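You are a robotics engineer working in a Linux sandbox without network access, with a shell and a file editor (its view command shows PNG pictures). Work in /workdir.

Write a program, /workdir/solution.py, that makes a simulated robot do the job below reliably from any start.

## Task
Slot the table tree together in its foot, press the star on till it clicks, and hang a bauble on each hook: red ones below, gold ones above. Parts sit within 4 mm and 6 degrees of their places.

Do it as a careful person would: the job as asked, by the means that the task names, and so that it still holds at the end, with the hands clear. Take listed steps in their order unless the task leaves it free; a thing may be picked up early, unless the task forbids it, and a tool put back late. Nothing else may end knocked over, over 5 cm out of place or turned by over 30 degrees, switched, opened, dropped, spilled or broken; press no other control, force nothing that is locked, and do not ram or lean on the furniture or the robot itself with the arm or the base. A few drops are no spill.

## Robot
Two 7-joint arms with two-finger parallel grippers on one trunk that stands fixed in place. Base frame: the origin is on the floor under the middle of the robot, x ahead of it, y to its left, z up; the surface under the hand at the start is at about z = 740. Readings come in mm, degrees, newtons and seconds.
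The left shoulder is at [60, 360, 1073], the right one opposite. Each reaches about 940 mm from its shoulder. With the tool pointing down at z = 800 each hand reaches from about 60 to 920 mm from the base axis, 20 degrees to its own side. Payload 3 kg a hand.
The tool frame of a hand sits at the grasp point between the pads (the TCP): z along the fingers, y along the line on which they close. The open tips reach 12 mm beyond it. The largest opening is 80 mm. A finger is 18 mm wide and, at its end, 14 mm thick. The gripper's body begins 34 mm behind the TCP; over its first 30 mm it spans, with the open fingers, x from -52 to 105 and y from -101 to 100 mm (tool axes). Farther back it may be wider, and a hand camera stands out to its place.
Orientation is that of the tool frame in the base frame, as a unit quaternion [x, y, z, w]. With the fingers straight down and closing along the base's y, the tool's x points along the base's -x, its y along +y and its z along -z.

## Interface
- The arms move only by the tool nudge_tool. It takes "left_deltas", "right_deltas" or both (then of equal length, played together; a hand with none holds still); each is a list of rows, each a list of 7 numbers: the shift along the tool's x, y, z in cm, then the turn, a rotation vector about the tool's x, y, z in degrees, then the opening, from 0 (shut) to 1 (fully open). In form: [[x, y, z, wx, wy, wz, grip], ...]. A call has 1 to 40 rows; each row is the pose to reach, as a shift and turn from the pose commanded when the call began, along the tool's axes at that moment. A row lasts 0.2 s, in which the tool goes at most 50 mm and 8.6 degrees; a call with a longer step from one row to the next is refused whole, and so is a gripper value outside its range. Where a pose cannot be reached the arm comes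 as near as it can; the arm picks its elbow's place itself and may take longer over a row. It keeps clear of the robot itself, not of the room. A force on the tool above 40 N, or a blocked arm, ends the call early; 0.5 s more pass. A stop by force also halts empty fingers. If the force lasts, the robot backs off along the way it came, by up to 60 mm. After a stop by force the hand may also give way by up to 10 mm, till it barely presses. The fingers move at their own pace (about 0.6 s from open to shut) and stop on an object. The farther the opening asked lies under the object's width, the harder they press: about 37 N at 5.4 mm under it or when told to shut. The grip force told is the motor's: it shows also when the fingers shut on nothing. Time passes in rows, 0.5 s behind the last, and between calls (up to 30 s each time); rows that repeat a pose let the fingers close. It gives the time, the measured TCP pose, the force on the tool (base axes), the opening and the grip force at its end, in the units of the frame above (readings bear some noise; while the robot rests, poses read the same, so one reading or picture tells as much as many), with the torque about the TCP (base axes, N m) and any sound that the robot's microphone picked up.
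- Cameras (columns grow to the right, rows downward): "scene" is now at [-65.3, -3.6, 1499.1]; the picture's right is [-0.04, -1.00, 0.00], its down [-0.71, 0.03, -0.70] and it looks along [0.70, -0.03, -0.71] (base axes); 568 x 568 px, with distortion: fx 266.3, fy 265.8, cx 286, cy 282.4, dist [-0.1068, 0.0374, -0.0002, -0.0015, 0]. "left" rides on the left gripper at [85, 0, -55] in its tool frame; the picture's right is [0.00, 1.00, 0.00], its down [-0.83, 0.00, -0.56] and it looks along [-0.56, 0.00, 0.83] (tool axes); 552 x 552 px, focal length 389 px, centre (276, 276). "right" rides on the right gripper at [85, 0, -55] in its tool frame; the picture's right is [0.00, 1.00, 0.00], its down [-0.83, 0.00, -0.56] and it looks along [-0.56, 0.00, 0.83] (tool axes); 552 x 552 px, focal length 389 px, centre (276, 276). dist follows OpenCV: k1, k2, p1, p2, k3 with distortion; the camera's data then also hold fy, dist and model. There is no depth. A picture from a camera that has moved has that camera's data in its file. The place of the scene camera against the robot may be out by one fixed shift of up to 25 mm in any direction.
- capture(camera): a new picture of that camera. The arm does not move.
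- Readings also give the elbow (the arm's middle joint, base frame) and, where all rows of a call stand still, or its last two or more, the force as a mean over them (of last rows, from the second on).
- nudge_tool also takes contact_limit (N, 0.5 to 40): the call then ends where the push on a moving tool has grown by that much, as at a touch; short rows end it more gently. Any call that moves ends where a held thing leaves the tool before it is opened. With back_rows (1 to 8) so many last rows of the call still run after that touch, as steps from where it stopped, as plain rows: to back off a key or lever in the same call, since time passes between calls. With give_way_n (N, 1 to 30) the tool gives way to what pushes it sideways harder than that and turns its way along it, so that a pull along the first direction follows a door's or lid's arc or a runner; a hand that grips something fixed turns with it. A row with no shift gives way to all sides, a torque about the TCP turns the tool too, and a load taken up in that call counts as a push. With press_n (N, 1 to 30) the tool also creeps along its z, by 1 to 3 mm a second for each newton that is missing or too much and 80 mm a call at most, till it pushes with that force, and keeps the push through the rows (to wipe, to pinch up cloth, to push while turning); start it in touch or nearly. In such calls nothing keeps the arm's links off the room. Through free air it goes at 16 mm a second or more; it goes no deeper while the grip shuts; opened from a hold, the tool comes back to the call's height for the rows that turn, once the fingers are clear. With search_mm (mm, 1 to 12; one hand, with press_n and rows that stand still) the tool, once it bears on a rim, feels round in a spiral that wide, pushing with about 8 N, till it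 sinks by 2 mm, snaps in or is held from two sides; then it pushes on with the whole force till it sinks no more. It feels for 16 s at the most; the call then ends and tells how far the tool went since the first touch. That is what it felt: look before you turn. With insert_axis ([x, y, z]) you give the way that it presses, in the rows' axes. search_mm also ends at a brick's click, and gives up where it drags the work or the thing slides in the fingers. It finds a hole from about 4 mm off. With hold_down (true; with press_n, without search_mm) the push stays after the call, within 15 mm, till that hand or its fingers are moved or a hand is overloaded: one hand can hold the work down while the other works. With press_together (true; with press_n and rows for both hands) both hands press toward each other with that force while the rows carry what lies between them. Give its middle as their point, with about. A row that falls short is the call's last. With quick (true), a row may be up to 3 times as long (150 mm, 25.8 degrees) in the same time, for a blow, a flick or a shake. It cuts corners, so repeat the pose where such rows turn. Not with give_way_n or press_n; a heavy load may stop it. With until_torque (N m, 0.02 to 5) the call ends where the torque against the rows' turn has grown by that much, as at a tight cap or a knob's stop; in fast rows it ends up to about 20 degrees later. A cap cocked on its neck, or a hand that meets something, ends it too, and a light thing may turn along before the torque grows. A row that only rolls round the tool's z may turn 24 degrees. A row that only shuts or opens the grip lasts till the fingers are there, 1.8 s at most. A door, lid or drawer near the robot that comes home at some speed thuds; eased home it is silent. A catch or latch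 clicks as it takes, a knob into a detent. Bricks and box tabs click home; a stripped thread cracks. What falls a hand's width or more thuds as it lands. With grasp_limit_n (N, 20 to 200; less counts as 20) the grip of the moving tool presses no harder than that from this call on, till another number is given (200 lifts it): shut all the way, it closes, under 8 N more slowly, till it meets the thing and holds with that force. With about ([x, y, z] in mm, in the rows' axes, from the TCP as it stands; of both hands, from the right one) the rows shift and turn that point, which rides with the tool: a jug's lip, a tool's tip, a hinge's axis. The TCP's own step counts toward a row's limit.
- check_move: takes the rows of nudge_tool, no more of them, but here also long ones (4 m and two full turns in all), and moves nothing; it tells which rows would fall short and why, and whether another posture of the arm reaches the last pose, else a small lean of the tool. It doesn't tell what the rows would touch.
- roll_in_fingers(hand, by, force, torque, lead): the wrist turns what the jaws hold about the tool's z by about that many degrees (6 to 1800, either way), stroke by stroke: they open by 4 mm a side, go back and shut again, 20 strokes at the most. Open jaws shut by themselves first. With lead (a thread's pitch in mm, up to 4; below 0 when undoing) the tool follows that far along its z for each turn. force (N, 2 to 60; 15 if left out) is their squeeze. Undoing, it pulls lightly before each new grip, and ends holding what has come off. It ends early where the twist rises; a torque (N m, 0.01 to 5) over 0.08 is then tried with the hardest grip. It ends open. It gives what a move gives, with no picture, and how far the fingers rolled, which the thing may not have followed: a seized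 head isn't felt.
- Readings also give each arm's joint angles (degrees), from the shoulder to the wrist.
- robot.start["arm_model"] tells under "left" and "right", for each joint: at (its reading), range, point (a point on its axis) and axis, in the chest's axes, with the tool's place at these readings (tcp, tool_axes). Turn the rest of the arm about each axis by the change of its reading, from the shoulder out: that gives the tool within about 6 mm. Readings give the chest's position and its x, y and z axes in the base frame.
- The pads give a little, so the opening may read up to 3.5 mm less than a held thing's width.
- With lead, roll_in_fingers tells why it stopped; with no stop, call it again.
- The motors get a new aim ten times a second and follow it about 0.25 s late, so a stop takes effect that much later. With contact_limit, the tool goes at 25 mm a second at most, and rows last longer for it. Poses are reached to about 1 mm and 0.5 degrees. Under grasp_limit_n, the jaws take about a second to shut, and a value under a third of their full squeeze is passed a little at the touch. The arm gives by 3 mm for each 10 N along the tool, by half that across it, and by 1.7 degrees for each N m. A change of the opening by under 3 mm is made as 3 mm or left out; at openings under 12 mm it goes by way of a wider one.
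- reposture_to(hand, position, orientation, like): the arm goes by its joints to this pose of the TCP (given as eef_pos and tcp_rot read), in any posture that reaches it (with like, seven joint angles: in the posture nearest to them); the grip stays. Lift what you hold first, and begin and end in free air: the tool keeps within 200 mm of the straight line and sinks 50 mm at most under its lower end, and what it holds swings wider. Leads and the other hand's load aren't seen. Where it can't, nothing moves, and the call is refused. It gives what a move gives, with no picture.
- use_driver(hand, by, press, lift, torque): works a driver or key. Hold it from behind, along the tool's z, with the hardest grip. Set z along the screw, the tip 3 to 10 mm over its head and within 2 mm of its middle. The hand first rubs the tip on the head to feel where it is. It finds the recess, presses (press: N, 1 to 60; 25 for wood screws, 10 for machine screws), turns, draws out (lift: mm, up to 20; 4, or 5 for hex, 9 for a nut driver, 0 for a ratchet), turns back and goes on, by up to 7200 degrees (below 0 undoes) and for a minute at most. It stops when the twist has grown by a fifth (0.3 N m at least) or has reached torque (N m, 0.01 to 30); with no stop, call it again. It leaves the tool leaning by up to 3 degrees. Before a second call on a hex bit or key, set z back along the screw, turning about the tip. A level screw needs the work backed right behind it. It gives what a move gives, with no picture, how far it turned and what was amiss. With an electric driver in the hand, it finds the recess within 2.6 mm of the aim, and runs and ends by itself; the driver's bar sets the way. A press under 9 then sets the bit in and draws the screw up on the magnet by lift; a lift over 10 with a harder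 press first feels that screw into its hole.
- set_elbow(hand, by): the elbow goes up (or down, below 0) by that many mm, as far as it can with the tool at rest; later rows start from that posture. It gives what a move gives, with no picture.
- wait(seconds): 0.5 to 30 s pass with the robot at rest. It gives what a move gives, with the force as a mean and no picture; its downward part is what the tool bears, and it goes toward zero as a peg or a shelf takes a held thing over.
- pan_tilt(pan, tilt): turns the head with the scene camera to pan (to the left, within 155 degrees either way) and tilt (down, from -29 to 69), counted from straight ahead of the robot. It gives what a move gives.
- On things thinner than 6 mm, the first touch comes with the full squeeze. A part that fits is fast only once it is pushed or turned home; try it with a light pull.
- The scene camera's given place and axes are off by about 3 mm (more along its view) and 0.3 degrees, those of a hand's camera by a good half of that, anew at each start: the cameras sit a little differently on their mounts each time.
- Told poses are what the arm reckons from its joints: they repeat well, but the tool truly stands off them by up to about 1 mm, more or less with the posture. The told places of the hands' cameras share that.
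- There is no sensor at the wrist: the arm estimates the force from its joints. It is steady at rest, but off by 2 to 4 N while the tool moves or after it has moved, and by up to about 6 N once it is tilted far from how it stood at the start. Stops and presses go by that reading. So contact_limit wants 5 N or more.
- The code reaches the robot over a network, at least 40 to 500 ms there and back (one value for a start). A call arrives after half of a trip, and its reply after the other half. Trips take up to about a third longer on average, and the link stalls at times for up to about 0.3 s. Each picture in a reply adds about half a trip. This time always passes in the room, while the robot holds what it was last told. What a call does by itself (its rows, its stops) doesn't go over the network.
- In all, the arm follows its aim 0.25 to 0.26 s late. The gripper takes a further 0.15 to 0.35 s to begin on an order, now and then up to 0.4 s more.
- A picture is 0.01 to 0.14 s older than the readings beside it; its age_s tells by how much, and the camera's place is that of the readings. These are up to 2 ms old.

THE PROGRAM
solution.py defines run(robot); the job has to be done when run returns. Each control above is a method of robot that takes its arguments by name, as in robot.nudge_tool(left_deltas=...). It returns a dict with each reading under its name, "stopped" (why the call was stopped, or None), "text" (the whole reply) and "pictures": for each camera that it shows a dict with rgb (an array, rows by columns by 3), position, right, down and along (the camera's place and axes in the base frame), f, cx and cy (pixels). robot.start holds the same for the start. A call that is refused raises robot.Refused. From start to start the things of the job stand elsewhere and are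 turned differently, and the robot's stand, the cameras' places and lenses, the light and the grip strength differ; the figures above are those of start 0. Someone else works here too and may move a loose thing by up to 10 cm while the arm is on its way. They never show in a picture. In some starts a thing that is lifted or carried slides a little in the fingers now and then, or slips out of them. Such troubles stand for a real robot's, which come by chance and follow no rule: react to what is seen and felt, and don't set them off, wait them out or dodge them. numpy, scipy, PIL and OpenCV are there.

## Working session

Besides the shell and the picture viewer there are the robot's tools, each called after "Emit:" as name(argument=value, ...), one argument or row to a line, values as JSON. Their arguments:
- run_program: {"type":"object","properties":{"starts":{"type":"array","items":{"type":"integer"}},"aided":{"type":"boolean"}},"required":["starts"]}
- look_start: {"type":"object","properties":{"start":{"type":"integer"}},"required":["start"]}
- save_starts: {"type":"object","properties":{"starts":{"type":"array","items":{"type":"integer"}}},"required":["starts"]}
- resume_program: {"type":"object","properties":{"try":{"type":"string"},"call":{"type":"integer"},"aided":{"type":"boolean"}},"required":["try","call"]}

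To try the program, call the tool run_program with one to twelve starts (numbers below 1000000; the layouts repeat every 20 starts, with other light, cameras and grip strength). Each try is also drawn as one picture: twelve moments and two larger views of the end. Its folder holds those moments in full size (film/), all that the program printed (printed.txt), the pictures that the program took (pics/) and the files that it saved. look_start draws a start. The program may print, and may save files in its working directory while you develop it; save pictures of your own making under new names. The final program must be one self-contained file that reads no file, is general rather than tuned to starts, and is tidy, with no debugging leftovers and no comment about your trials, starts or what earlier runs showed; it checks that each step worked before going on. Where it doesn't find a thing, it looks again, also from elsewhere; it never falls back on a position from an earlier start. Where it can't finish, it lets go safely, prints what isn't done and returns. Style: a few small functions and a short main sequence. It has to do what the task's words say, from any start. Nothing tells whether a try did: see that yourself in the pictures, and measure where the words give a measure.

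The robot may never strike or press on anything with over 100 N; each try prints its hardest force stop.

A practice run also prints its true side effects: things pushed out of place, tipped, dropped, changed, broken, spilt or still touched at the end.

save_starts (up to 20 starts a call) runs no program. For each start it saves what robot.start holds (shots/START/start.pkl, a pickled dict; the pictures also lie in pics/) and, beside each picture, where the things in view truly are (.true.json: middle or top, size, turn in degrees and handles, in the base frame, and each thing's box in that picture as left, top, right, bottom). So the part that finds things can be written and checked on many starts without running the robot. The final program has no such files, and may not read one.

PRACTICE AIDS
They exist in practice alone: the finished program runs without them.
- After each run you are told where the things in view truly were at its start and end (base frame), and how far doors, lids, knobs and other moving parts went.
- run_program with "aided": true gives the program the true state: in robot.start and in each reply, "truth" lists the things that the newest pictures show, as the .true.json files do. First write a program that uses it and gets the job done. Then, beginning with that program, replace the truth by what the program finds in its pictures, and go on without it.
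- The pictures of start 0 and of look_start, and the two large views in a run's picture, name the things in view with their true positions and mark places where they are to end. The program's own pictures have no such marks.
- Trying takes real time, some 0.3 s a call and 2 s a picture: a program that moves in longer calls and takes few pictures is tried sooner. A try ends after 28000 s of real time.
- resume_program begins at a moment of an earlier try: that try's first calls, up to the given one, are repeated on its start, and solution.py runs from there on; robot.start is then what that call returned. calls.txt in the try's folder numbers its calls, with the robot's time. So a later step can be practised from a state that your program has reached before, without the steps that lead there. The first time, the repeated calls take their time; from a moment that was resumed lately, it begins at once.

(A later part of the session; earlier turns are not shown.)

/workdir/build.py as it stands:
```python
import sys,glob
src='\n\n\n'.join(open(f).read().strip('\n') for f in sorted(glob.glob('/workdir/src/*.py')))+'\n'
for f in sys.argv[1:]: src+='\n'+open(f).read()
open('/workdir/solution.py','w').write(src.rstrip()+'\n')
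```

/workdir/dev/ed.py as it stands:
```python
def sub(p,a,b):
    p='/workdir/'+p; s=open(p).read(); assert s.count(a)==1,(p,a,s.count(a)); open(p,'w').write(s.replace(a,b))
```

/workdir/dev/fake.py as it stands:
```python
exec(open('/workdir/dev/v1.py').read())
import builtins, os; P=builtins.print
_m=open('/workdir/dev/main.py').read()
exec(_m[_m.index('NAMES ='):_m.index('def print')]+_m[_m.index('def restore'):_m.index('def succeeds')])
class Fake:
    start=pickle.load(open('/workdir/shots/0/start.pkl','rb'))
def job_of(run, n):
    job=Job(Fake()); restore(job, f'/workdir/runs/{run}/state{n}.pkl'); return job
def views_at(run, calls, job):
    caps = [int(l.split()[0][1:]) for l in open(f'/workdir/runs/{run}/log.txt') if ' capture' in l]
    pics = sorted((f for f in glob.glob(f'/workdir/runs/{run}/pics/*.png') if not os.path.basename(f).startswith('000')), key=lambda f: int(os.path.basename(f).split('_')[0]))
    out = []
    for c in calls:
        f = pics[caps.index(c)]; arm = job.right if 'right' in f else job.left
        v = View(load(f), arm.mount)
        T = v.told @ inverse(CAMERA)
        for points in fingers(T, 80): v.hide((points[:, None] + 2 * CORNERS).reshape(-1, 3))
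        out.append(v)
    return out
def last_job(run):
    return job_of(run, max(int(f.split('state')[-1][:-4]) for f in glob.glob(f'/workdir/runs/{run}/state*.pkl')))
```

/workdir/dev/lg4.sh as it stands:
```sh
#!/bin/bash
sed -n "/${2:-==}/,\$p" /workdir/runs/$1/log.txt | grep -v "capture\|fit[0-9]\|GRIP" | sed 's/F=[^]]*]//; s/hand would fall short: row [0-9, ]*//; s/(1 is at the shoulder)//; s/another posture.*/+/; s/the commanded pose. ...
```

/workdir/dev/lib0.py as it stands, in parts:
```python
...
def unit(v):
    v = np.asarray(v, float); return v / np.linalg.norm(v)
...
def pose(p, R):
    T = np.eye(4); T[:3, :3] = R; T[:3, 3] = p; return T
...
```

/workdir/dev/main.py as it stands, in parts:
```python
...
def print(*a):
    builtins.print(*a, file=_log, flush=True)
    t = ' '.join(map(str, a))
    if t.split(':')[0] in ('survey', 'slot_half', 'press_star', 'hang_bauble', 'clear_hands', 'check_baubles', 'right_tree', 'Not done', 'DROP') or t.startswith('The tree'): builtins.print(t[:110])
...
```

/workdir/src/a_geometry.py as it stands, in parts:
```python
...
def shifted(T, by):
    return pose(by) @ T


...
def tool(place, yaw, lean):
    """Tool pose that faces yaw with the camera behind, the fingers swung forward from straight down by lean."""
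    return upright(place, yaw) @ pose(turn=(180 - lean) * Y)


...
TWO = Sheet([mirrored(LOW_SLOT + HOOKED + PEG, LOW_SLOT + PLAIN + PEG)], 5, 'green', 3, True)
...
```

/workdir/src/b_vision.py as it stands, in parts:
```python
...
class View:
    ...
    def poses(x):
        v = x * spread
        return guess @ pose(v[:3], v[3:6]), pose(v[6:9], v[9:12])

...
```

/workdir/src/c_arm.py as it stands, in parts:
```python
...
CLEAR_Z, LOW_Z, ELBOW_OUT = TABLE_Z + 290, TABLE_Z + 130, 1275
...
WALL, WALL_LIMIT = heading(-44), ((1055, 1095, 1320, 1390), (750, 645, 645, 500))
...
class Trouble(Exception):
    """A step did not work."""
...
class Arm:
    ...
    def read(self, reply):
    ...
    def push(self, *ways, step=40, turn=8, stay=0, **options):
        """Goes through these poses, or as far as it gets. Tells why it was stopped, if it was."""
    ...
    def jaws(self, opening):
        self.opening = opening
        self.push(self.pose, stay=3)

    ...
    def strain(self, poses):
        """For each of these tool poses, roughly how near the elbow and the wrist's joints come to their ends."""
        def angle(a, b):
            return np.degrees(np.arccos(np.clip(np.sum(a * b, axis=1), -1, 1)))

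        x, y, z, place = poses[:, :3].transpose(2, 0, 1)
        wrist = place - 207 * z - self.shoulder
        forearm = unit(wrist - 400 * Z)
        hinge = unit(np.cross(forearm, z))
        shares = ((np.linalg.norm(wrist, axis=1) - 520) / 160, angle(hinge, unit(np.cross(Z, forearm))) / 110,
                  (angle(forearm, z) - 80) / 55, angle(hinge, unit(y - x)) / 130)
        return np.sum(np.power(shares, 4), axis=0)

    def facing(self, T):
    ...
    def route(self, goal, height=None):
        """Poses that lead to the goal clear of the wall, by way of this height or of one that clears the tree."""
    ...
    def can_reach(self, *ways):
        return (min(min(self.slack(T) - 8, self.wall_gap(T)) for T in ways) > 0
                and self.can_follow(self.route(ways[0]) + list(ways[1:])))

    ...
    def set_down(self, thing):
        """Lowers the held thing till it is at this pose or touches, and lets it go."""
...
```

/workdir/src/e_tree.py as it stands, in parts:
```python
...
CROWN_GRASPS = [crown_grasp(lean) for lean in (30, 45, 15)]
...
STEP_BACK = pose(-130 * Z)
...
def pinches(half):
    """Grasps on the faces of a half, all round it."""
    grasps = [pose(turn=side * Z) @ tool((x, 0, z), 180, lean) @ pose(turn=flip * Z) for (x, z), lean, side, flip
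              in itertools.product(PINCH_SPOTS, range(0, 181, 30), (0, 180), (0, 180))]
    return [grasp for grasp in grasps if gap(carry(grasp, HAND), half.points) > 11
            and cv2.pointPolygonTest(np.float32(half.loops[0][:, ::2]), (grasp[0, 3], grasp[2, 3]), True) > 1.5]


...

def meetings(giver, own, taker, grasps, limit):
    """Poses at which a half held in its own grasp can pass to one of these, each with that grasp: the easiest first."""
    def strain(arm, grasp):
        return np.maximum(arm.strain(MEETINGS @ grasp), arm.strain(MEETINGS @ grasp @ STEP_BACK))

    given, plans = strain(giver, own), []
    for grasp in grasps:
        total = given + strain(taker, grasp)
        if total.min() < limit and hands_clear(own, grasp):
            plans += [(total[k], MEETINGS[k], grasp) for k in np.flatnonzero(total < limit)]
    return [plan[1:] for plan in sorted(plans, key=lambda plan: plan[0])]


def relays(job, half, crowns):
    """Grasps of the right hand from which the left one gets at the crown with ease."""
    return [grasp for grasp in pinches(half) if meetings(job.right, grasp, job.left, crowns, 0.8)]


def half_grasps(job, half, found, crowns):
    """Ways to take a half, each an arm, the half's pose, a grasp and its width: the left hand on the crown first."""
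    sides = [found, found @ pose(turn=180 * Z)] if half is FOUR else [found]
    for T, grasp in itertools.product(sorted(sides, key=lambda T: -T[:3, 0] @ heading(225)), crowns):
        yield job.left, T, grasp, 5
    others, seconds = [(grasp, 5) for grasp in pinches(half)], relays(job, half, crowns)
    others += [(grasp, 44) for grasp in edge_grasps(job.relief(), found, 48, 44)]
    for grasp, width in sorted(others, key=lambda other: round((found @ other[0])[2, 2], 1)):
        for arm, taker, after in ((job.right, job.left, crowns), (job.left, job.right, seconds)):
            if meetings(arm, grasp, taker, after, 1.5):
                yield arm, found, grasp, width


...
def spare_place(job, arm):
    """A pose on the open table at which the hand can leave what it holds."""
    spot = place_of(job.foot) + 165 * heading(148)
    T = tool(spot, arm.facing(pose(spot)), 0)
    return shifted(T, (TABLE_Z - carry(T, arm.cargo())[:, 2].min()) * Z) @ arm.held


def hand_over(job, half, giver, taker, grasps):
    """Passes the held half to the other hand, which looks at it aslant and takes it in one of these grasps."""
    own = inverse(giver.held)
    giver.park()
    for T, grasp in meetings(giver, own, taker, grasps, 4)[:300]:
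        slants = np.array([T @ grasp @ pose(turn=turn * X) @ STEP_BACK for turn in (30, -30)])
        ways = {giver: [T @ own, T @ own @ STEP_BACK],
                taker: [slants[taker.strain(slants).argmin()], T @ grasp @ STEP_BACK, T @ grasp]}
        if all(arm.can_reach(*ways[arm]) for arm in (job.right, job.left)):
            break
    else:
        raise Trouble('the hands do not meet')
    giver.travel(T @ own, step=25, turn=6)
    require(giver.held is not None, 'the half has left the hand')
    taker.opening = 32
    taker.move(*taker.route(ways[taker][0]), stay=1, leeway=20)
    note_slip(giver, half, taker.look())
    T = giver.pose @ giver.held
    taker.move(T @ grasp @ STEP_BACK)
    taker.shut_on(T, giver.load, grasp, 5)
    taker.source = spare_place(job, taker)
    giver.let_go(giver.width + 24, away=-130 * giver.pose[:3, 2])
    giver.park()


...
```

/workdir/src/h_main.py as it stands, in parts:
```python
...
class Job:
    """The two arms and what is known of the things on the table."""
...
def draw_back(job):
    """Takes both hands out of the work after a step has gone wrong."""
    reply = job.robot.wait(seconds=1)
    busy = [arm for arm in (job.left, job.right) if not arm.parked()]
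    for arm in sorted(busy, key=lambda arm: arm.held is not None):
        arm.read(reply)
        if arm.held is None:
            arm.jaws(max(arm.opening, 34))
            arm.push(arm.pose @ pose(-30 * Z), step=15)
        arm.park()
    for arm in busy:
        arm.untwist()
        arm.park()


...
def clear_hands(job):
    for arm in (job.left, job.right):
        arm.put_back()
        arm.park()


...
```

```bash
cd /workdir; cat > /tmp/e.py <<'EOT'
exec(open('/workdir/dev/ed.py').read())
sub('src/c_arm.py', '''        """For each of these tool poses, roughly how near the elbow and the wrist's joints come to their ends."""
''', '''        """For each of these tool poses, roughly how near the elbow and the wrist's joints come to their ends.

        It is infinite where the forearm would come near the wall or the tree.
        """
''')
sub('src/c_arm.py', '''        x, y, z, place = poses[:, :3].transpose(2, 0, 1)
        wrist = place - 207 * z - self.shoulder
        forearm = unit(wrist - 400 * Z)
        hinge = unit(np.cross(forearm, z))
        shares = ((np.linalg.norm(wrist, axis=1) - 520) / 160, angle(hinge, unit(np.cross(Z, forearm))) / 110,
                  (angle(forearm, z) - 80) / 55, angle(hinge, unit(y - x)) / 130)
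        return np.sum(np.power(shares, 4), axis=0)
''', '''        x, y, z, place = np.transpose(poses, (2, 0, 1))[..., :3]
        wrist = place - 207 * z
        forearm = unit(wrist - self.shoulder - 400 * Z)
        hinge = unit(np.cross(forearm, z))
        shares = ((np.linalg.norm(wrist - self.shoulder, axis=1) - 520) / 160, (angle(forearm, z) - 80) / 55,
                  angle(hinge, unit(np.cross(Z, forearm))) / 110, angle(hinge, unit(y - x)) / 130)
        return np.where((wrist @ WALL < 515) & (wrist @ Z > CLEAR_Z), np.sum(np.power(shares, 4), axis=0), np.inf)
''')
sub('src/e_tree.py', '''        slants = np.array([T @ grasp @ pose(turn=turn * X) @ STEP_BACK for turn in (30, -30)])
''', '''        slants = [T @ grasp @ pose(turn=turn * X) @ STEP_BACK for turn in (30, -30)]
''')
sub('src/e_tree.py', '''        if all(arm.can_reach(*ways[arm]) for arm in (job.right, job.left)):
''', '''        if all(np.isfinite(arm.strain(arm.route(ways[arm][0])).max()) and arm.can_reach(*ways[arm])
               for arm in (job.right, job.left)):
''')
sub('src/h_main.py', '''        if arm.held is None:
            arm.jaws(max(arm.opening, 34))
            arm.push(arm.pose @ pose(-30 * Z), step=15)
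''', '''        if arm.held is None:
            arm.jaws(max(arm.opening, 34))
            if arm.push(arm.pose @ pose(-30 * Z), step=15):
                arm.push(shifted(arm.pose, -30 * WALL), step=15)
''')
EOT
python /tmp/e.py; cat > /tmp/mt.py <<'EOT'
def _run(robot):
    job = Job(robot); L, R = job.left, job.right
    clear_hands(job)
    def test(giver, own, taker, grasps):
        ms = meetings(giver, own, taker, grasps, 4); n0 = robot.n; e = '*' * bool(meetings(giver, own, taker, grasps, 1.5))
        for k, (T, grasp) in enumerate(ms[:300]):
            slants = [T @ grasp @ pose(turn=turn * X) @ STEP_BACK for turn in (30, -30)]
            ways = {giver: [T @ own, T @ own @ STEP_BACK], taker: [slants[taker.strain(slants).argmin()], T @ grasp @ STEP_BACK, T @ grasp]}
            if all(np.isfinite(arm.strain(arm.route(ways[arm][0])).max()) and arm.can_reach(*ways[arm]) for arm in (job.right, job.left)):
                return f'{e}{k}/{robot.n-n0}'
        return f'{e}FAIL{len(ms)}/{robot.n-n0}' if ms else '-'
    ps = pinches(TWO)
    es = [tool(48*Z, side, lean) @ pose(-5*Z) for side in (90,-90) for lean in (-120,-90,-60,60,90,120)]
    builtins.print('R>L pinch', *[test(R, g, L, CROWN_GRASPS) for g in ps])
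    builtins.print('R>L edge', *[test(R, g, L, CROWN_GRASPS) for g in es])
    rel = relays(job, TWO, CROWN_GRASPS)
    builtins.print(len(rel), 'rel', *[test(R, g, L, CROWN_GRASPS) for g in rel])
    builtins.print('L>R pinch', *[test(L, g, R, rel) for g in ps])
    builtins.print('L>R edge', *[test(L, g, R, rel) for g in es])
    builtins.print('L>R crown', *[test(L, g @ pose(turn=t*Y), R, rel) for g in CROWN_GRASPS for t in (-20,0,20)])
EOT
python build.py dev/log.py dev/main.py /tmp/mt.py
```

```text
(no output)
```

Emit:
run_program(
  starts=[38],
  aided=true,
)

```text
start 38: the program ran to its end; ended at 149 s after 731 calls; force stops 0; side effects: none; picture: runs/073_start38/film.png
truly, at the start (base frame, mm): tree foot middle [677.0, 27.0, 750.0], turned -146.0 degrees; four-hook tree half middle [910.0, 83.0, 844.0], turned -115.0 degrees; two-hook tree half middle [846.0, 136.0, 850.0], turned -115.0 degrees; hanging bauble middle [516.0, -99.0, 776.0], turned -145.0 degrees; hanging bauble middle [502.0, -182.0, 776.0], turned -145.0 degrees; hanging bauble middle [467.0, -133.0, 776.0], turned -145.0 degrees; hanging bauble middle [551.0, -147.0, 776.0], turned -145.0 degrees; hanging bauble middle [418.0, -168.0, 776.0], turned -145.0 degrees; hanging bauble middle [453.0, -217.0, 776.0], turned -145.0 degrees; tree star middle [537.0, -231.0, 785.0], turned 125.0 degrees; bauble board middle [502.0, -182.0, 751.0], turned -145.0 degrees; tree board middle [880.0, 115.0, 748.0], turned -115.0 degrees
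truly, at the end (base frame, mm): tree foot middle [677.0, 27.0, 750.0], turned -146.0 degrees; four-hook tree half middle [910.0, 83.0, 844.0], turned -115.0 degrees; two-hook tree half middle [846.0, 136.0, 850.0], turned -115.0 degrees; hanging bauble middle [516.0, -99.0, 776.0], turned -145.0 degrees; hanging bauble middle [502.0, -182.0, 776.0], turned -145.0 degrees; hanging bauble middle [467.0, -133.0, 776.0], turned -145.0 degrees; hanging bauble middle [551.0, -147.0, 776.0], turned -145.0 degrees; hanging bauble middle [418.0, -168.0, 776.0], turned -145.0 degrees; hanging bauble middle [453.0, -217.0, 776.0], turned -145.0 degrees; tree star middle [537.0, -231.0, 785.0], turned 125.0 degrees; bauble board middle [502.0, -182.0, 751.0], turned -145.0 degrees
R>L pinch - - - - - - - - - *2/3 *22/24 3/8 5/7 *0/2 *0/2 2/6 *5/7 0/2 1/4 *2/2 *63/64 0/2 0/2 *0/2 *4/6 *0/2 0/2 *1/2 *1/2 *0/2 *1/2 - - - - - - *1/2 - *9/2 *37/39 *15/14
R>L edge *18/19 - - *9/20 *0/2 *1/4 *1/2 - - *0/2 *0/2 *4/2
8 rel *2/2 *63/64 *0/2 *1/2 *1/2 *1/2 *9/2 *37/39
L>R pinch *2/2 *23/19 *4/5 *1/2 *1/2 *5/2 *4/6 *0/2 *32/35 *9/11 *0/2 *23/24 *35/37 *37/38 *0/2 *2/2 *43/43 *3/2 *44/44 - - *3/2 2/5 - - *2/2 *3/5 *5/2 - *0/2 *3/2 *4/2 *0/2 *9/6 *0/2 *1/2 *5/3 *0/2 *6/4 - *8/2 -
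L>R edge - - *0/2 - - - - - *0/2 - - -
L>R crown *1/2 *2/2 *3/2 *0/2 *1/2 *1/2 *2/2 *2/2 *3/2
```

```bash
cd /workdir; cat > /tmp/t2.py <<'EOT'
exec(open('/workdir/dev/fake.py').read())
job = job_of('068_start38', 119)
L, R = job.left, job.right
ps = pinches(TWO)
es = [tool(48*Z, side, lean) @ pose(-5*Z) for side in (90,-90) for lean in (-120,-105,-90,-75,-60,60,75,90,105,120)]
for crowns in (CROWN_GRASPS, CROWN_GRASPS[:2], CROWN_GRASPS[1:2]):
  for lim in (1.5, 2.5, 4):
    t = time.time()
    rel = [g for g in ps if meetings(R, g, L, crowns, lim)]
    P(lim, len(rel), 'L>R edge', [len(meetings(L, g, R, rel, lim)) for g in es], 'R>L', [len(meetings(R, g, L, crowns, lim)) for g in es], round(time.time()-t,1))
EOT
python /tmp/t2.py
```

```text
1.5 18 L>R edge [52, 73, 0, 0, 15, 0, 0, 39, 39, 39, 36, 47, 0, 0, 11, 0, 0, 24, 22, 20] R>L [5, 8, 0, 0, 0, 146, 145, 117, 86, 51, 11, 20, 0, 0, 0, 129, 109, 69, 46, 54] 3.1
2.5 24 L>R edge [186, 216, 0, 0, 89, 0, 0, 274, 154, 153, 147, 164, 0, 0, 84, 0, 0, 180, 130, 118] R>L [42, 84, 0, 0, 0, 281, 249, 212, 156, 103, 75, 100, 0, 0, 0, 274, 207, 141, 109, 79] 3.7
4 26 L>R edge [282, 344, 0, 0, 350, 0, 0, 488, 314, 280, 257, 297, 0, 0, 296, 0, 0, 382, 243, 216] R>L [134, 187, 0, 0, 0, 512, 425, 309, 232, 179, 161, 223, 0, 0, 0, 520, 379, 249, 187, 134] 4.0
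1.5 17 L>R edge [52, 73, 0, 0, 15, 0, 0, 39, 39, 39, 36, 47, 0, 0, 11, 0, 0, 24, 22, 20] R>L [5, 8, 0, 0, 0, 99, 100, 79, 62, 39, 8, 14, 0, 0, 0, 79, 70, 48, 35, 42] 2.4
2.5 24 L>R edge [186, 216, 0, 0, 89, 0, 0, 274, 154, 153, 147, 164, 0, 0, 84, 0, 0, 180, 130, 118] R>L [40, 68, 0, 0, 0, 179, 164, 144, 108, 77, 53, 71, 0, 0, 0, 186, 137, 95, 75, 57] 3.1
4 26 L>R edge [282, 344, 0, 0, 350, 0, 0, 488, 314, 280, 257, 297, 0, 0, 296, 0, 0, 382, 243, 216] R>L [98, 136, 0, 0, 0, 325, 284, 207, 165, 126, 114, 158, 0, 0, 0, 347, 260, 174, 127, 95] 3.4
1.5 14 L>R edge [52, 73, 0, 0, 15, 0, 0, 39, 39, 39, 36, 47, 0, 0, 11, 0, 0, 24, 22, 20] R>L [4, 6, 0, 0, 0, 49, 52, 45, 38, 25, 5, 7, 0, 0, 0, 38, 35, 24, 17, 22] 1.9
2.5 21 L>R edge [186, 216, 0, 0, 89, 0, 0, 274, 154, 153, 147, 164, 0, 0, 84, 0, 0, 180, 130, 118] R>L [24, 38, 0, 0, 0, 89, 83, 77, 59, 47, 29, 39, 0, 0, 0, 95, 67, 49, 35, 32] 3.9
4 24 L>R edge [282, 344, 0, 0, 350, 0, 0, 488, 314, 280, 257, 297, 0, 0, 296, 0, 0, 382, 243, 216] R>L [56, 77, 0, 0, 0, 156, 141, 109, 91, 73, 66, 86, 0, 0, 0, 173, 135, 90, 67, 52] 3.0
```

```bash
cd /workdir; cat > /tmp/e.py <<'EOT'
exec(open('/workdir/dev/ed.py').read())
sub('src/e_tree.py', 'def meetings(giver, own, taker, grasps, limit):', 'def meetings(giver, own, taker, grasps, limit=2):')
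sub('src/e_tree.py', 'job.left, crowns, 0.8)]', 'job.left, crowns)]')
sub('src/e_tree.py', 'meetings(giver, own, taker, grasps, 4)', 'meetings(giver, own, taker, grasps, limit=5)')
sub('src/e_tree.py', '''    for grasp, width in sorted(others, key=lambda other: round((found @ other[0])[2, 2], 1)):
        for arm, taker, after in ((job.right, job.left, crowns), (job.left, job.right, seconds)):
            if meetings(arm, grasp, taker, after, 1.5):
                yield arm, found, grasp, width
''', '''    takers = {job.right: (job.left, crowns), job.left: (job.right, relays(job, half, crowns))}
    ways = [(arm, found, grasp, width) for grasp, width in others for arm in takers]
    yield from sorted(ways, key=lambda way: bother(way[0], way[2]))
''')
sub('src/e_tree.py', '''    others, seconds = [(grasp, 5) for grasp in pinches(half)], relays(job, half, crowns)
''', '''    others = [(grasp, 5) for grasp in pinches(half)]
''')
sub('src/e_tree.py', '''the left hand on the crown first."""
''', '''the left hand on the crown first."""
    def bother(arm, grasp):
        return not meetings(arm, grasp, *takers[arm]), round((found @ grasp)[2, 2], 1)

''')
sub('src/e_tree.py', '''    else:
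        raise Trouble('the hands do not meet')''', '''    else:
        giver.set_down(spare_place(job, giver))
        raise Trouble('the hands do not meet')''')
EOT
python /tmp/e.py; python build.py dev/log.py dev/main.py dev/plan5.py dev/sab.py
```

```text
(no output)
```

Emit:
run_program(
  starts=[26,28,38,21,23,24,25,29],
  aided=true,
)

```text
start 26: the program ran to its end; ended at 413 s after 236 calls; force stops 0; side effects: none; picture: runs/074_start26/film.png
truly, at the start (base frame, mm): tree foot middle [709.0, -24.0, 750.0], turned -155.0 degrees; four-hook tree half middle [835.0, 122.0, 844.0], turned -165.0 degrees; two-hook tree half middle [835.0, 205.0, 850.0], turned -165.0 degrees; hanging bauble middle [515.0, -54.0, 776.0], turned -120.0 degrees; hanging bauble middle [538.0, -136.0, 776.0], turned -120.0 degrees; hanging bauble middle [486.0, -107.0, 776.0], turned -120.0 degrees; hanging bauble middle [567.0, -84.0, 776.0], turned -120.0 degrees; hanging bauble middle [456.0, -159.0, 776.0], turned -120.0 degrees; hanging bauble middle [508.0, -188.0, 776.0], turned -120.0 degrees; tree star middle [590.0, -166.0, 785.0], turned 150.0 degrees; bauble board middle [538.0, -136.0, 751.0], turned -120.0 degrees; tree board middle [840.0, 165.0, 748.0], turned -165.0 degrees
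truly, at the end (base frame, mm): tree foot middle [710.0, -23.0, 750.0], turned -155.0 degrees; four-hook tree half middle [710.0, -23.0, 846.0], turned -155.0 degrees; two-hook tree half middle [705.0, -14.0, 852.0], turned 115.0 degrees; hanging bauble middle [515.0, -54.0, 776.0], turned -120.0 degrees; hanging bauble middle [538.0, -136.0, 776.0], turned -120.0 degrees; hanging bauble middle [486.0, -107.0, 776.0], turned -120.0 degrees; hanging bauble middle [567.0, -84.0, 776.0], turned -120.0 degrees; hanging bauble middle [456.0, -159.0, 776.0], turned -120.0 degrees; hanging bauble middle [508.0, -188.0, 776.0], turned -120.0 degrees; tree star middle [590.0, -166.0, 785.0], turned 150.0 degrees; bauble board middle [538.0, -136.0, 751.0], turned -120.0 degrees
DROP: slot_half call 57 from [835.6 121.2 769.1]
slot_half: the held thing left the tool
slot_half: stopped in row 5 (right hand): the held thing left the tool; the commanded pose is now the measured
Not done: hang a red bauble on the far side, hang a gold bauble on the far side, hang a red bauble on the left

start 28: the program ran to its end; ended at 270 s after 168 calls; force stops 0; side effects: none; picture: runs/074_start28/film.png
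truly, at the start (base frame, mm): tree foot middle [713.0, -28.0, 750.0], turned -129.0 degrees; four-hook tree half middle [886.0, 95.0, 844.0], turned -146.0 degrees; two-hook tree half middle [859.0, 173.0, 850.0], turned -146.0 degrees; hanging bauble middle [422.0, -13.0, 776.0], turned -133.0 degrees; hanging bauble middle [426.0, -98.0, 776.0], turned -133.0 degrees; hanging bauble middle [382.0, -57.0, 776.0], turned -133.0 degrees; hanging bauble middle [466.0, -54.0, 776.0], turned -133.0 degrees; hanging bauble middle [341.0, -101.0, 776.0], turned -133.0 degrees; hanging bauble middle [385.0, -142.0, 776.0], turned -133.0 degrees; tree star middle [470.0, -138.0, 785.0], turned 137.0 degrees; bauble board middle [426.0, -98.0, 751.0], turned -133.0 degrees
truly, at the end (base frame, mm): tree foot middle [713.0, -28.0, 750.0], turned -129.0 degrees; four-hook tree half middle [713.0, -28.0, 846.0], turned -129.0 degrees; two-hook tree half middle [704.0, -21.0, 852.0], turned 141.0 degrees; hanging bauble middle [422.0, -13.0, 776.0], turned -133.0 degrees; hanging bauble middle [426.0, -98.0, 776.0], turned -133.0 degrees; hanging bauble middle [382.0, -57.0, 776.0], turned -133.0 degrees; hanging bauble middle [466.0, -54.0, 776.0], turned -133.0 degrees; hanging bauble middle [341.0, -101.0, 776.0], turned -133.0 degrees; hanging bauble middle [385.0, -142.0, 776.0], turned -133.0 degrees; tree star middle [470.0, -138.0, 785.0], turned 137.0 degrees; bauble board middle [426.0, -98.0, 751.0], turned -133.0 degrees
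DROP: slot_half call 58 from [839.5  76.  904.2]
slot_half: the held thing left the tool
Not done: hang a red bauble on the far side, hang a gold bauble on the far side, hang a red bauble on the left

start 38: the program ran to its end; ended at 394 s after 209 calls; force stops 0; side effects: none; picture: runs/074_start38/film.png
truly, at the start (base frame, mm): tree foot middle [677.0, 27.0, 750.0], turned -146.0 degrees; four-hook tree half middle [910.0, 83.0, 844.0], turned -115.0 degrees; two-hook tree half middle [846.0, 136.0, 850.0], turned -115.0 degrees; hanging bauble middle [516.0, -99.0, 776.0], turned -145.0 degrees; hanging bauble middle [502.0, -182.0, 776.0], turned -145.0 degrees; hanging bauble middle [467.0, -133.0, 776.0], turned -145.0 degrees; hanging bauble middle [551.0, -147.0, 776.0], turned -145.0 degrees; hanging bauble middle [418.0, -168.0, 776.0], turned -145.0 degrees; hanging bauble middle [453.0, -217.0, 776.0], turned -145.0 degrees; tree star middle [537.0, -231.0, 785.0], turned 125.0 degrees; bauble board middle [502.0, -182.0, 751.0], turned -145.0 degrees; tree board middle [880.0, 115.0, 748.0], turned -115.0 degrees
truly, at the end (base frame, mm): tree foot middle [677.0, 27.0, 750.0], turned -146.0 degrees; four-hook tree half middle [625.0, -34.0, 758.0], turned -157.0 degrees; two-hook tree half middle [823.0, 181.0, 850.0], turned -135.0 degrees; hanging bauble middle [516.0, -99.0, 776.0], turned -145.0 degrees; hanging bauble middle [502.0, -182.0, 776.0], turned -145.0 degrees; hanging bauble middle [467.0, -133.0, 776.0], turned -145.0 degrees; hanging bauble middle [551.0, -147.0, 776.0], turned -145.0 degrees; hanging bauble middle [418.0, -168.0, 776.0], turned -145.0 degrees; hanging bauble middle [453.0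, -217.0, 776.0], turned -145.0 degrees; tree star middle [537.0, -231.0, 785.0], turned 125.0 degrees; bauble board middle [502.0, -182.0, 751.0], turned -145.0 degrees
DROP: slot_half call 80 from [550.8 105.  973.1]
slot_half: the held thing left the tool
slot_half: the left hand fell short by 13 mm, 6 degrees
slot_half: the left hand fell short by 13 mm, 5 degrees
slot_half: the left hand fell short by 31 mm, 12 degrees
Not done: stand the four-hook half in the foot, slot the two-hook half in, press the star on, hang a red baubl

start 21: the program ran to its end; ended at 488 s after 264 calls; force stops 0; side effects: tree lower is still touched; picture: runs/074_start21/film.png
truly, at the start (base frame, mm): tree foot middle [702.0, 13.0, 750.0], turned -148.0 degrees; four-hook tree half middle [923.0, 104.0, 844.0], turned -153.0 degrees; two-hook tree half middle [905.0, 185.0, 850.0], turned -153.0 degrees; hanging bauble middle [460.0, -58.0, 776.0], turned -99.0 degrees; hanging bauble middle [510.0, -126.0, 776.0], turned -99.0 degrees; hanging bauble middle [451.0, -117.0, 776.0], turned -99.0 degrees; hanging bauble middle [520.0, -67.0, 776.0], turned -99.0 degrees; hanging bauble middle [442.0, -176.0, 776.0], turned -99.0 degrees; hanging bauble middle [501.0, -185.0, 776.0], turned -99.0 degrees; tree star middle [570.0, -135.0, 785.0], turned 171.0 degrees; bauble board middle [510.0, -126.0, 751.0], turned -99.0 degrees
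truly, at the end (base frame, mm): tree foot middle [702.0, 13.0, 750.0], turned -148.0 degrees; four-hook tree half middle [705.0, 20.0, 793.0], turned 178.0 degrees; hanging bauble middle [460.0, -58.0, 776.0], turned -99.0 degrees; hanging bauble middle [510.0, -126.0, 776.0], turned -99.0 degrees; hanging bauble middle [451.0, -117.0, 776.0], turned -99.0 degrees; hanging bauble middle [520.0, -67.0, 776.0], turned -99.0 degrees; hanging bauble middle [501.0, -185.0, 776.0], turned -99.0 degrees; tree star middle [570.0, -135.0, 785.0], turned 171.0 degrees; bauble board middle [510.0, -126.0, 751.0], turned -99.0 degrees
DROP: slot_half call 79 from [695.5  92.5 974.5]
slot_half: the held thing left the tool
slot_half: the left hand fell short by 35 mm, 13 degrees
slot_half: the left hand fell short by 40 mm, 15 degrees
slot_half: the left hand fell short by 14 mm, 6 degrees
clear_hands: the right hand fell short by 12 mm, 0 degrees
clear_hands: the right hand fell short by 12 mm, 0 degrees
clear_hands: the right hand fell short by 13 mm, 0 degrees
clear_hands: the right hand fell short by 13 mm, 0 degrees
Not done: stand the four-hook half in the foot, slot the two-hook half in, press the star on, hang a red baubl

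start 23: the program ran to its end; ended at 361 s after 244 calls; force stops 0; side effects: tree upper on the floor; picture: runs/074_start23/film.png
truly, at the start (base frame, mm): tree foot middle [754.0, 6.0, 750.0], turned -130.0 degrees; four-hook tree half middle [846.0, 214.0, 844.0], turned -116.0 degrees; two-hook tree half middle [784.0, 268.0, 850.0], turned -116.0 degrees; hanging bauble middle [422.0, -43.0, 776.0], turned -119.0 degrees; hanging bauble middle [445.0, -125.0, 776.0], turned -119.0 degrees; hanging bauble middle [393.0, -95.0, 776.0], turned -119.0 degrees; hanging bauble middle [474.0, -73.0, 776.0], turned -119.0 degrees; hanging bauble middle [363.0, -148.0, 776.0], turned -119.0 degrees; hanging bauble middle [415.0, -177.0, 776.0], turned -119.0 degrees; tree star middle [497.0, -155.0, 785.0], turned 151.0 degrees; bauble board middle [445.0, -125.0, 751.0], turned -119.0 degrees
truly, at the end (base frame, mm): tree foot middle [754.0, 6.0, 750.0], turned -130.0 degrees; four-hook tree half middle [754.0, 6.0, 846.0], turned -130.0 degrees; two-hook tree half middle [597.0, 119.0, 2.0], turned -145.0 degrees; hanging bauble middle [422.0, -43.0, 776.0], turned -119.0 degrees; hanging bauble middle [445.0, -125.0, 776.0], turned -119.0 degrees; hanging bauble middle [393.0, -95.0, 776.0], turned -119.0 degrees; hanging bauble middle [474.0, -73.0, 776.0], turned -119.0 degrees; hanging bauble middle [363.0, -148.0, 776.0], turned -119.0 degrees; hanging bauble middle [415.0, -177.0, 776.0], turned -119.0 degrees; tree star middle [497.0, -155.0, 785.0], turned 151.0 degrees; bauble board middle [445.0, -125.0, 751.0], turned -119.0 degrees
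DROP: slot_half call 103 from [755.9 244.6 902.7]
slot_half: the held thing left the tool
slot_half: the tree half is nowhere to be seen
slot_half: the tree half is nowhere to be seen
slot_half: the tree half is nowhere to be seen
Not done: slot the two-hook half in, press the star on, hang a red bauble on the far side, hang a gold bauble

start 24: the program ran to its end; ended at 378 s after 208 calls; force stops 0; side effects: none; picture: runs/074_start24/film.png
truly, at the start (base frame, mm): tree foot middle [722.0, 8.0, 750.0], turned -146.0 degrees; four-hook tree half middle [858.0, 118.0, 844.0], turned -167.0 degrees; two-hook tree half middle [861.0, 201.0, 850.0], turned -167.0 degrees; hanging bauble middle [605.0, -95.0, 776.0], turned -154.0 degrees; hanging bauble middle [577.0, -175.0, 776.0], turned -154.0 degrees; hanging bauble middle [551.0, -121.0, 776.0], turned -154.0 degrees; hanging bauble middle [631.0, -149.0, 776.0], turned -154.0 degrees; hanging bauble middle [497.0, -147.0, 776.0], turned -154.0 degrees; hanging bauble middle [523.0, -201.0, 776.0], turned -154.0 degrees; tree star middle [604.0, -229.0, 785.0], turned 116.0 degrees; bauble board middle [577.0, -175.0, 751.0], turned -154.0 degrees
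truly, at the end (base frame, mm): tree foot middle [722.0, 9.0, 750.0], turned -146.0 degrees; four-hook tree half middle [722.0, 9.0, 846.0], turned 34.0 degrees; two-hook tree half middle [716.0, 18.0, 852.0], turned 124.0 degrees; hanging bauble middle [605.0, -95.0, 776.0], turned -154.0 degrees; hanging bauble middle [577.0, -175.0, 776.0], turned -154.0 degrees; hanging bauble middle [551.0, -121.0, 776.0], turned -154.0 degrees; hanging bauble middle [631.0, -149.0, 776.0], turned -154.0 degrees; hanging bauble middle [497.0, -147.0, 776.0], turned -154.0 degrees; hanging bauble middle [523.0, -201.0, 776.0], turned -154.0 degrees; tree star middle [604.0, -229.0, 785.0], turned 116.0 degrees; bauble board middle [577.0, -175.0, 751.0], turned -154.0 degrees
DROP: slot_half call 60 from [604.2  85.6 972.9]
slot_half: the held thing left the tool
Not done: hang a red bauble on the far side, hang a gold bauble on the far side, hang a red bauble on the left

start 25: the program ran to its end; ended at 312 s after 182 calls; force stops 0; side effects: none; picture: runs/074_start25/film.png
truly, at the start (base frame, mm): tree foot middle [700.0, 18.0, 750.0], turned -148.0 degrees; four-hook tree half middle [871.0, 138.0, 844.0], turned -164.0 degrees; two-hook tree half middle [869.0, 220.0, 850.0], turned -164.0 degrees; hanging bauble middle [501.0, -26.0, 776.0], turned -150.0 degrees; hanging bauble middle [479.0, -108.0, 776.0], turned -150.0 degrees; hanging bauble middle [449.0, -56.0, 776.0], turned -150.0 degrees; hanging bauble middle [531.0, -79.0, 776.0], turned -150.0 degrees; hanging bauble middle [397.0, -86.0, 776.0], turned -150.0 degrees; hanging bauble middle [426.0, -138.0, 776.0], turned -150.0 degrees; tree star middle [508.0, -160.0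, 785.0], turned 120.0 degrees; bauble board middle [479.0, -108.0, 751.0], turned -150.0 degrees; tree board middle [875.0, 180.0, 748.0], turned -164.0 degrees
truly, at the end (base frame, mm): tree foot middle [700.0, 18.0, 750.0], turned -148.0 degrees; four-hook tree half middle [697.0, 21.0, 846.0], turned -148.0 degrees; two-hook tree half middle [597.0, -68.0, 770.0], turned -165.0 degrees; hanging bauble middle [496.0, -35.0, 766.0], turned 145.0 degrees; hanging bauble middle [479.0, -108.0, 776.0], turned -150.0 degrees; hanging bauble middle [449.0, -56.0, 776.0], turned -150.0 degrees; hanging bauble middle [569.0, -111.0, 769.0], turned -3.0 degrees; hanging bauble middle [397.0, -86.0, 776.0], turned -150.0 degrees; hanging bauble middle [426.0, -138.0, 776.0], turned -150.0 degrees; tree star middle [508.0, -160.0, 785.0], turned 114.0 degrees; bauble board middle [479.0, -108.0, 751.0], turned -150.0 degrees
DROP: slot_half call 105 from [564.1  96.4 973.5]
slot_half: the held thing left the tool
slot_half: the hands do not get at the half
slot_half: the hands do not get at the half
slot_half: the hands do not get at the half
Not done: slot the two-hook half in, press the star on, hang a red bauble on the far side, hang a gold bauble

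start 29: the program ran to its end; ended at 429 s after 246 calls; force stops 0; side effects: none; picture: runs/074_start29/film.png
truly, at the start (base frame, mm): tree foot middle [733.0, 24.0, 750.0], turned -152.0 degrees; four-hook tree half middle [926.0, 101.0, 844.0], turned -127.0 degrees; two-hook tree half middle [875.0, 166.0, 850.0], turned -127.0 degrees; hanging bauble middle [506.0, -48.0, 776.0], turned -141.0 degrees; hanging bauble middle [497.0, -133.0, 776.0], turned -141.0 degrees; hanging bauble middle [459.0, -86.0, 776.0], turned -141.0 degrees; hanging bauble middle [544.0, -95.0, 776.0], turned -141.0 degrees; hanging bauble middle [412.0, -123.0, 776.0], turned -141.0 degrees; hanging bauble middle [450.0, -170.0, 776.0], turned -141.0 degrees; tree star middle [534.0, -180.0, 785.0], turned 129.0 degrees; bauble board middle [497.0, -133.0, 751.0], turned -141.0 degrees
truly, at the end (base frame, mm): tree foot middle [733.0, 24.0, 750.0], turned -150.0 degrees; four-hook tree half middle [736.0, 20.0, 846.0], turned -150.0 degrees; two-hook tree half middle [633.0, 44.0, 813.0], turned -134.0 degrees; hanging bauble middle [506.0, -48.0, 776.0], turned -141.0 degrees; hanging bauble middle [497.0, -133.0, 776.0], turned -141.0 degrees; hanging bauble middle [459.0, -86.0, 776.0], turned -141.0 degrees; hanging bauble middle [544.0, -95.0, 776.0], turned -141.0 degrees; hanging bauble middle [412.0, -123.0, 776.0], turned -141.0 degrees; hanging bauble middle [450.0, -170.0, 776.0], turned -141.0 degrees; tree star middle [534.0, -180.0, 785.0], turned 129.0 degrees; bauble board middle [497.0, -133.0, 751.0], turned -141.0 degrees
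DROP: slot_half call 124 from [598.2 101.  973.3]
slot_half: the held thing left the tool
slot_half: the half does not show in the hand
slot_half: the half does not show in the hand
slot_half: the half does not show in the hand
Not done: slot the two-hook half in, press the star on, hang a red bauble on the far side, hang a gold bauble
```

```bash
cd /workdir; sed -i 's/s\/the commanded pose.\*\/\/;/s\/the commanded pose.*\/\/; s\/hardest press of base.*\/\/;/' dev/lg4.sh; for s in 38 21; do echo == $s; dev/lg4.sh 074_start$s "DROP" 400 | grep -v "elbow\|reposture\|fit_halves" | grep -B6 "^slot_half: the left\|^clear_hands" | cut -c1-150 | head -32; done
```

```text
== 38
 #116 t=202 r 17 p=[369, -309, 1048] w=42 q=[29, -52, -20, 166, -22, 56, 26] 
 #120 t=210 r 36 p=[504, 42, 1112] w=42 q=[46, -1, 4, 123, -59, 47, -14] 
 #121 t=219 l 36 p=[493, 285, 1141] w=31 q=[76, -85, -72, 146, -25, 49, -199] 
 slip right [ 0. -0. 0.] [-0. 0 0. ]
 #123 t=222 l 4 p=[537, 293, 1109] w=31 q=[91, -99, -81, 127, -19, 68, -209] 
 #124 t=223 l 2 p=[538, 292, 1108] w=31 q=[91, -99, -81, 126, -18, 69, -209] 
slot_half: the left hand fell short by 13 mm, 6 degrees
--
 #145 t=260 r 13 p=[371, -311, 1050] w=42 q=[27, -51, -18, 166, -20, 56, 24] 
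 #149 t=269 r 36 p=[505, 43, 1111] w=42 q=[43, -1, 6, 123, -58, 47, -15] 
 #150 t=277 l 36 p=[493, 287, 1142] w=31 q=[78, -91, -73, 145, -32, 51, -194] 
 slip right [ 0. -0. 0.] [ 0. 0 -0. ]
 #152 t=280 l 4 p=[537, 293, 1109] w=31 q=[91, -99, -81, 127, -18, 68, -209] 
 #153 t=281 l 2 p=[538, 293, 1108] w=31 q=[91, -99, -81, 126, -18, 69, -209] 
slot_half: the left hand fell short by 13 mm, 5 degrees
--
 #169 t=311 r 13 p=[490, -19, 1080] w=42 q=[45, 0, -7, 117, 0, 63, 19] 
 #174 t=318 r 13 p=[369, -310, 1048] w=42 q=[25, -51, -16, 166, -18, 55, 23] 
 #178 t=326 r 36 p=[503, 44, 1112] w=42 q=[42, -1, 7, 123, -58, 47, -15] 
 #179 t=334 l 36 p=[494, 285, 1142] w=31 q=[76, -86, -72, 145, -27, 49, -197] 
 slip right [-0. -0. 0.] [ 0. 4 -0. ]
 #181 t=337 l 5 p=[536, 289, 1107] w=31 q=[90, -99, -81, 128, -21, 66, -208] 
slot_half: the left hand fell short by 31 mm, 12 degrees
== 21
 #113 t=187 r 6 p=[680, 37, 933] w=43 q=[48, 44, -21, 76, 16, 63, 117] 
 #115 t=192 r 20 p=[371, -310, 1049] w=43 q=[51, -62, -40, 164, -42, 67, 43] 
 #119 t=200 r 36 p=[501, 44, 1112] w=43 q=[80, -2, -29, 123, -60, 48, -14] 
 #120 t=209 l 36 p=[493, 286, 1142] w=31 q=[77, -89, -73, 145, -30, 51, -195] 
 slip right [-0. -0. 0.] [ 0. 6. -0.]
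 #122 t=212 l 5 p=[536, 287, 1108] w=31 q=[90, -99, -80, 129, -21, 66, -209] 
slot_half: the left hand fell short by 35 mm, 13 degrees
--
 #138 t=241 r 13 p=[490, -20, 1080] w=43 q=[88, 0, -50, 117, 0, 63, 18] 
 #143 t=249 r 13 p=[369, -309, 1048] w=43 q=[51, -62, -40, 164, -42, 67, 43] 
 #147 t=258 r 36 p=[502, 44, 1112] w=43 q=[83, -4, -34, 125, -59, 41, -15] 
 #148 t=266 l 36 p=[493, 286, 1143] w=31 q=[75, -82, -72, 146, -20, 48, -202] 
 slip right [-3 0. 3. ] [-0. 6 -0. ]
 #150 t=269 l 5 p=[539, 288, 1106] w=31 q=[90, -99, -81, 129, -22, 65, -209] 
slot_half: the left hand fell short by 40 mm, 15 degrees
--
 #173 check left (row 28: joint 7 at its end ; short by 0 mm and 11 degrees; +
 #177 t=316 r 36 p=[502, 41, 1113] w=43 q=[87, -6, -41, 128, -60, 34, -18] 
 #178 t=324 l 36 p=[493, 286, 1142] w=31 q=[76, -87, -73, 145, -27, 50, -197] 
 slip right [ 0. 0. -0.] [ 0. 0 -0. ]
 #180 t=327 l 4 p=[538, 293, 1108] w=31 q=[91, -99, -81, 127, -19, 68, -209] 
 #181 t=328 l 2 p=[539, 293, 1108] w=31 q=[91, -99, -81, 126, -18, 68, -209] 
slot_half: the left hand fell short by 14 mm, 6 degrees
--
 #197 t=357 r 13 p=[491, -19, 1079] w=43 q=[90, 0, -52, 117, 0, 63, 19] 
 #202 t=365 r 13 p=[369, -310, 1048] w=42 q=[52, -63, -40, 164, -43, 68, 43] 
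 #203 check right (row 17: joint 7 at its end ; short by 17 mm and 0 degrees; no clear posture reaches the last pose from here; it does with the tool 
 #205 t=369 r 13 p=[491, -19, 1079] w=42 q=[90, 0, -52, 117, 0, 63, 18] 
 #209 t=379 r 22 p=[706, 70, 828] w=42 q=[51, 86, -63, 27, 52, 88, 120] 
 #210 t=380 r 2 p=[706, 71, 825] w=42 q=[51, 86, -63, 28, 52, 88, 120] 
clear_hands: the right hand fell short by 12 mm, 0 degrees
--
```

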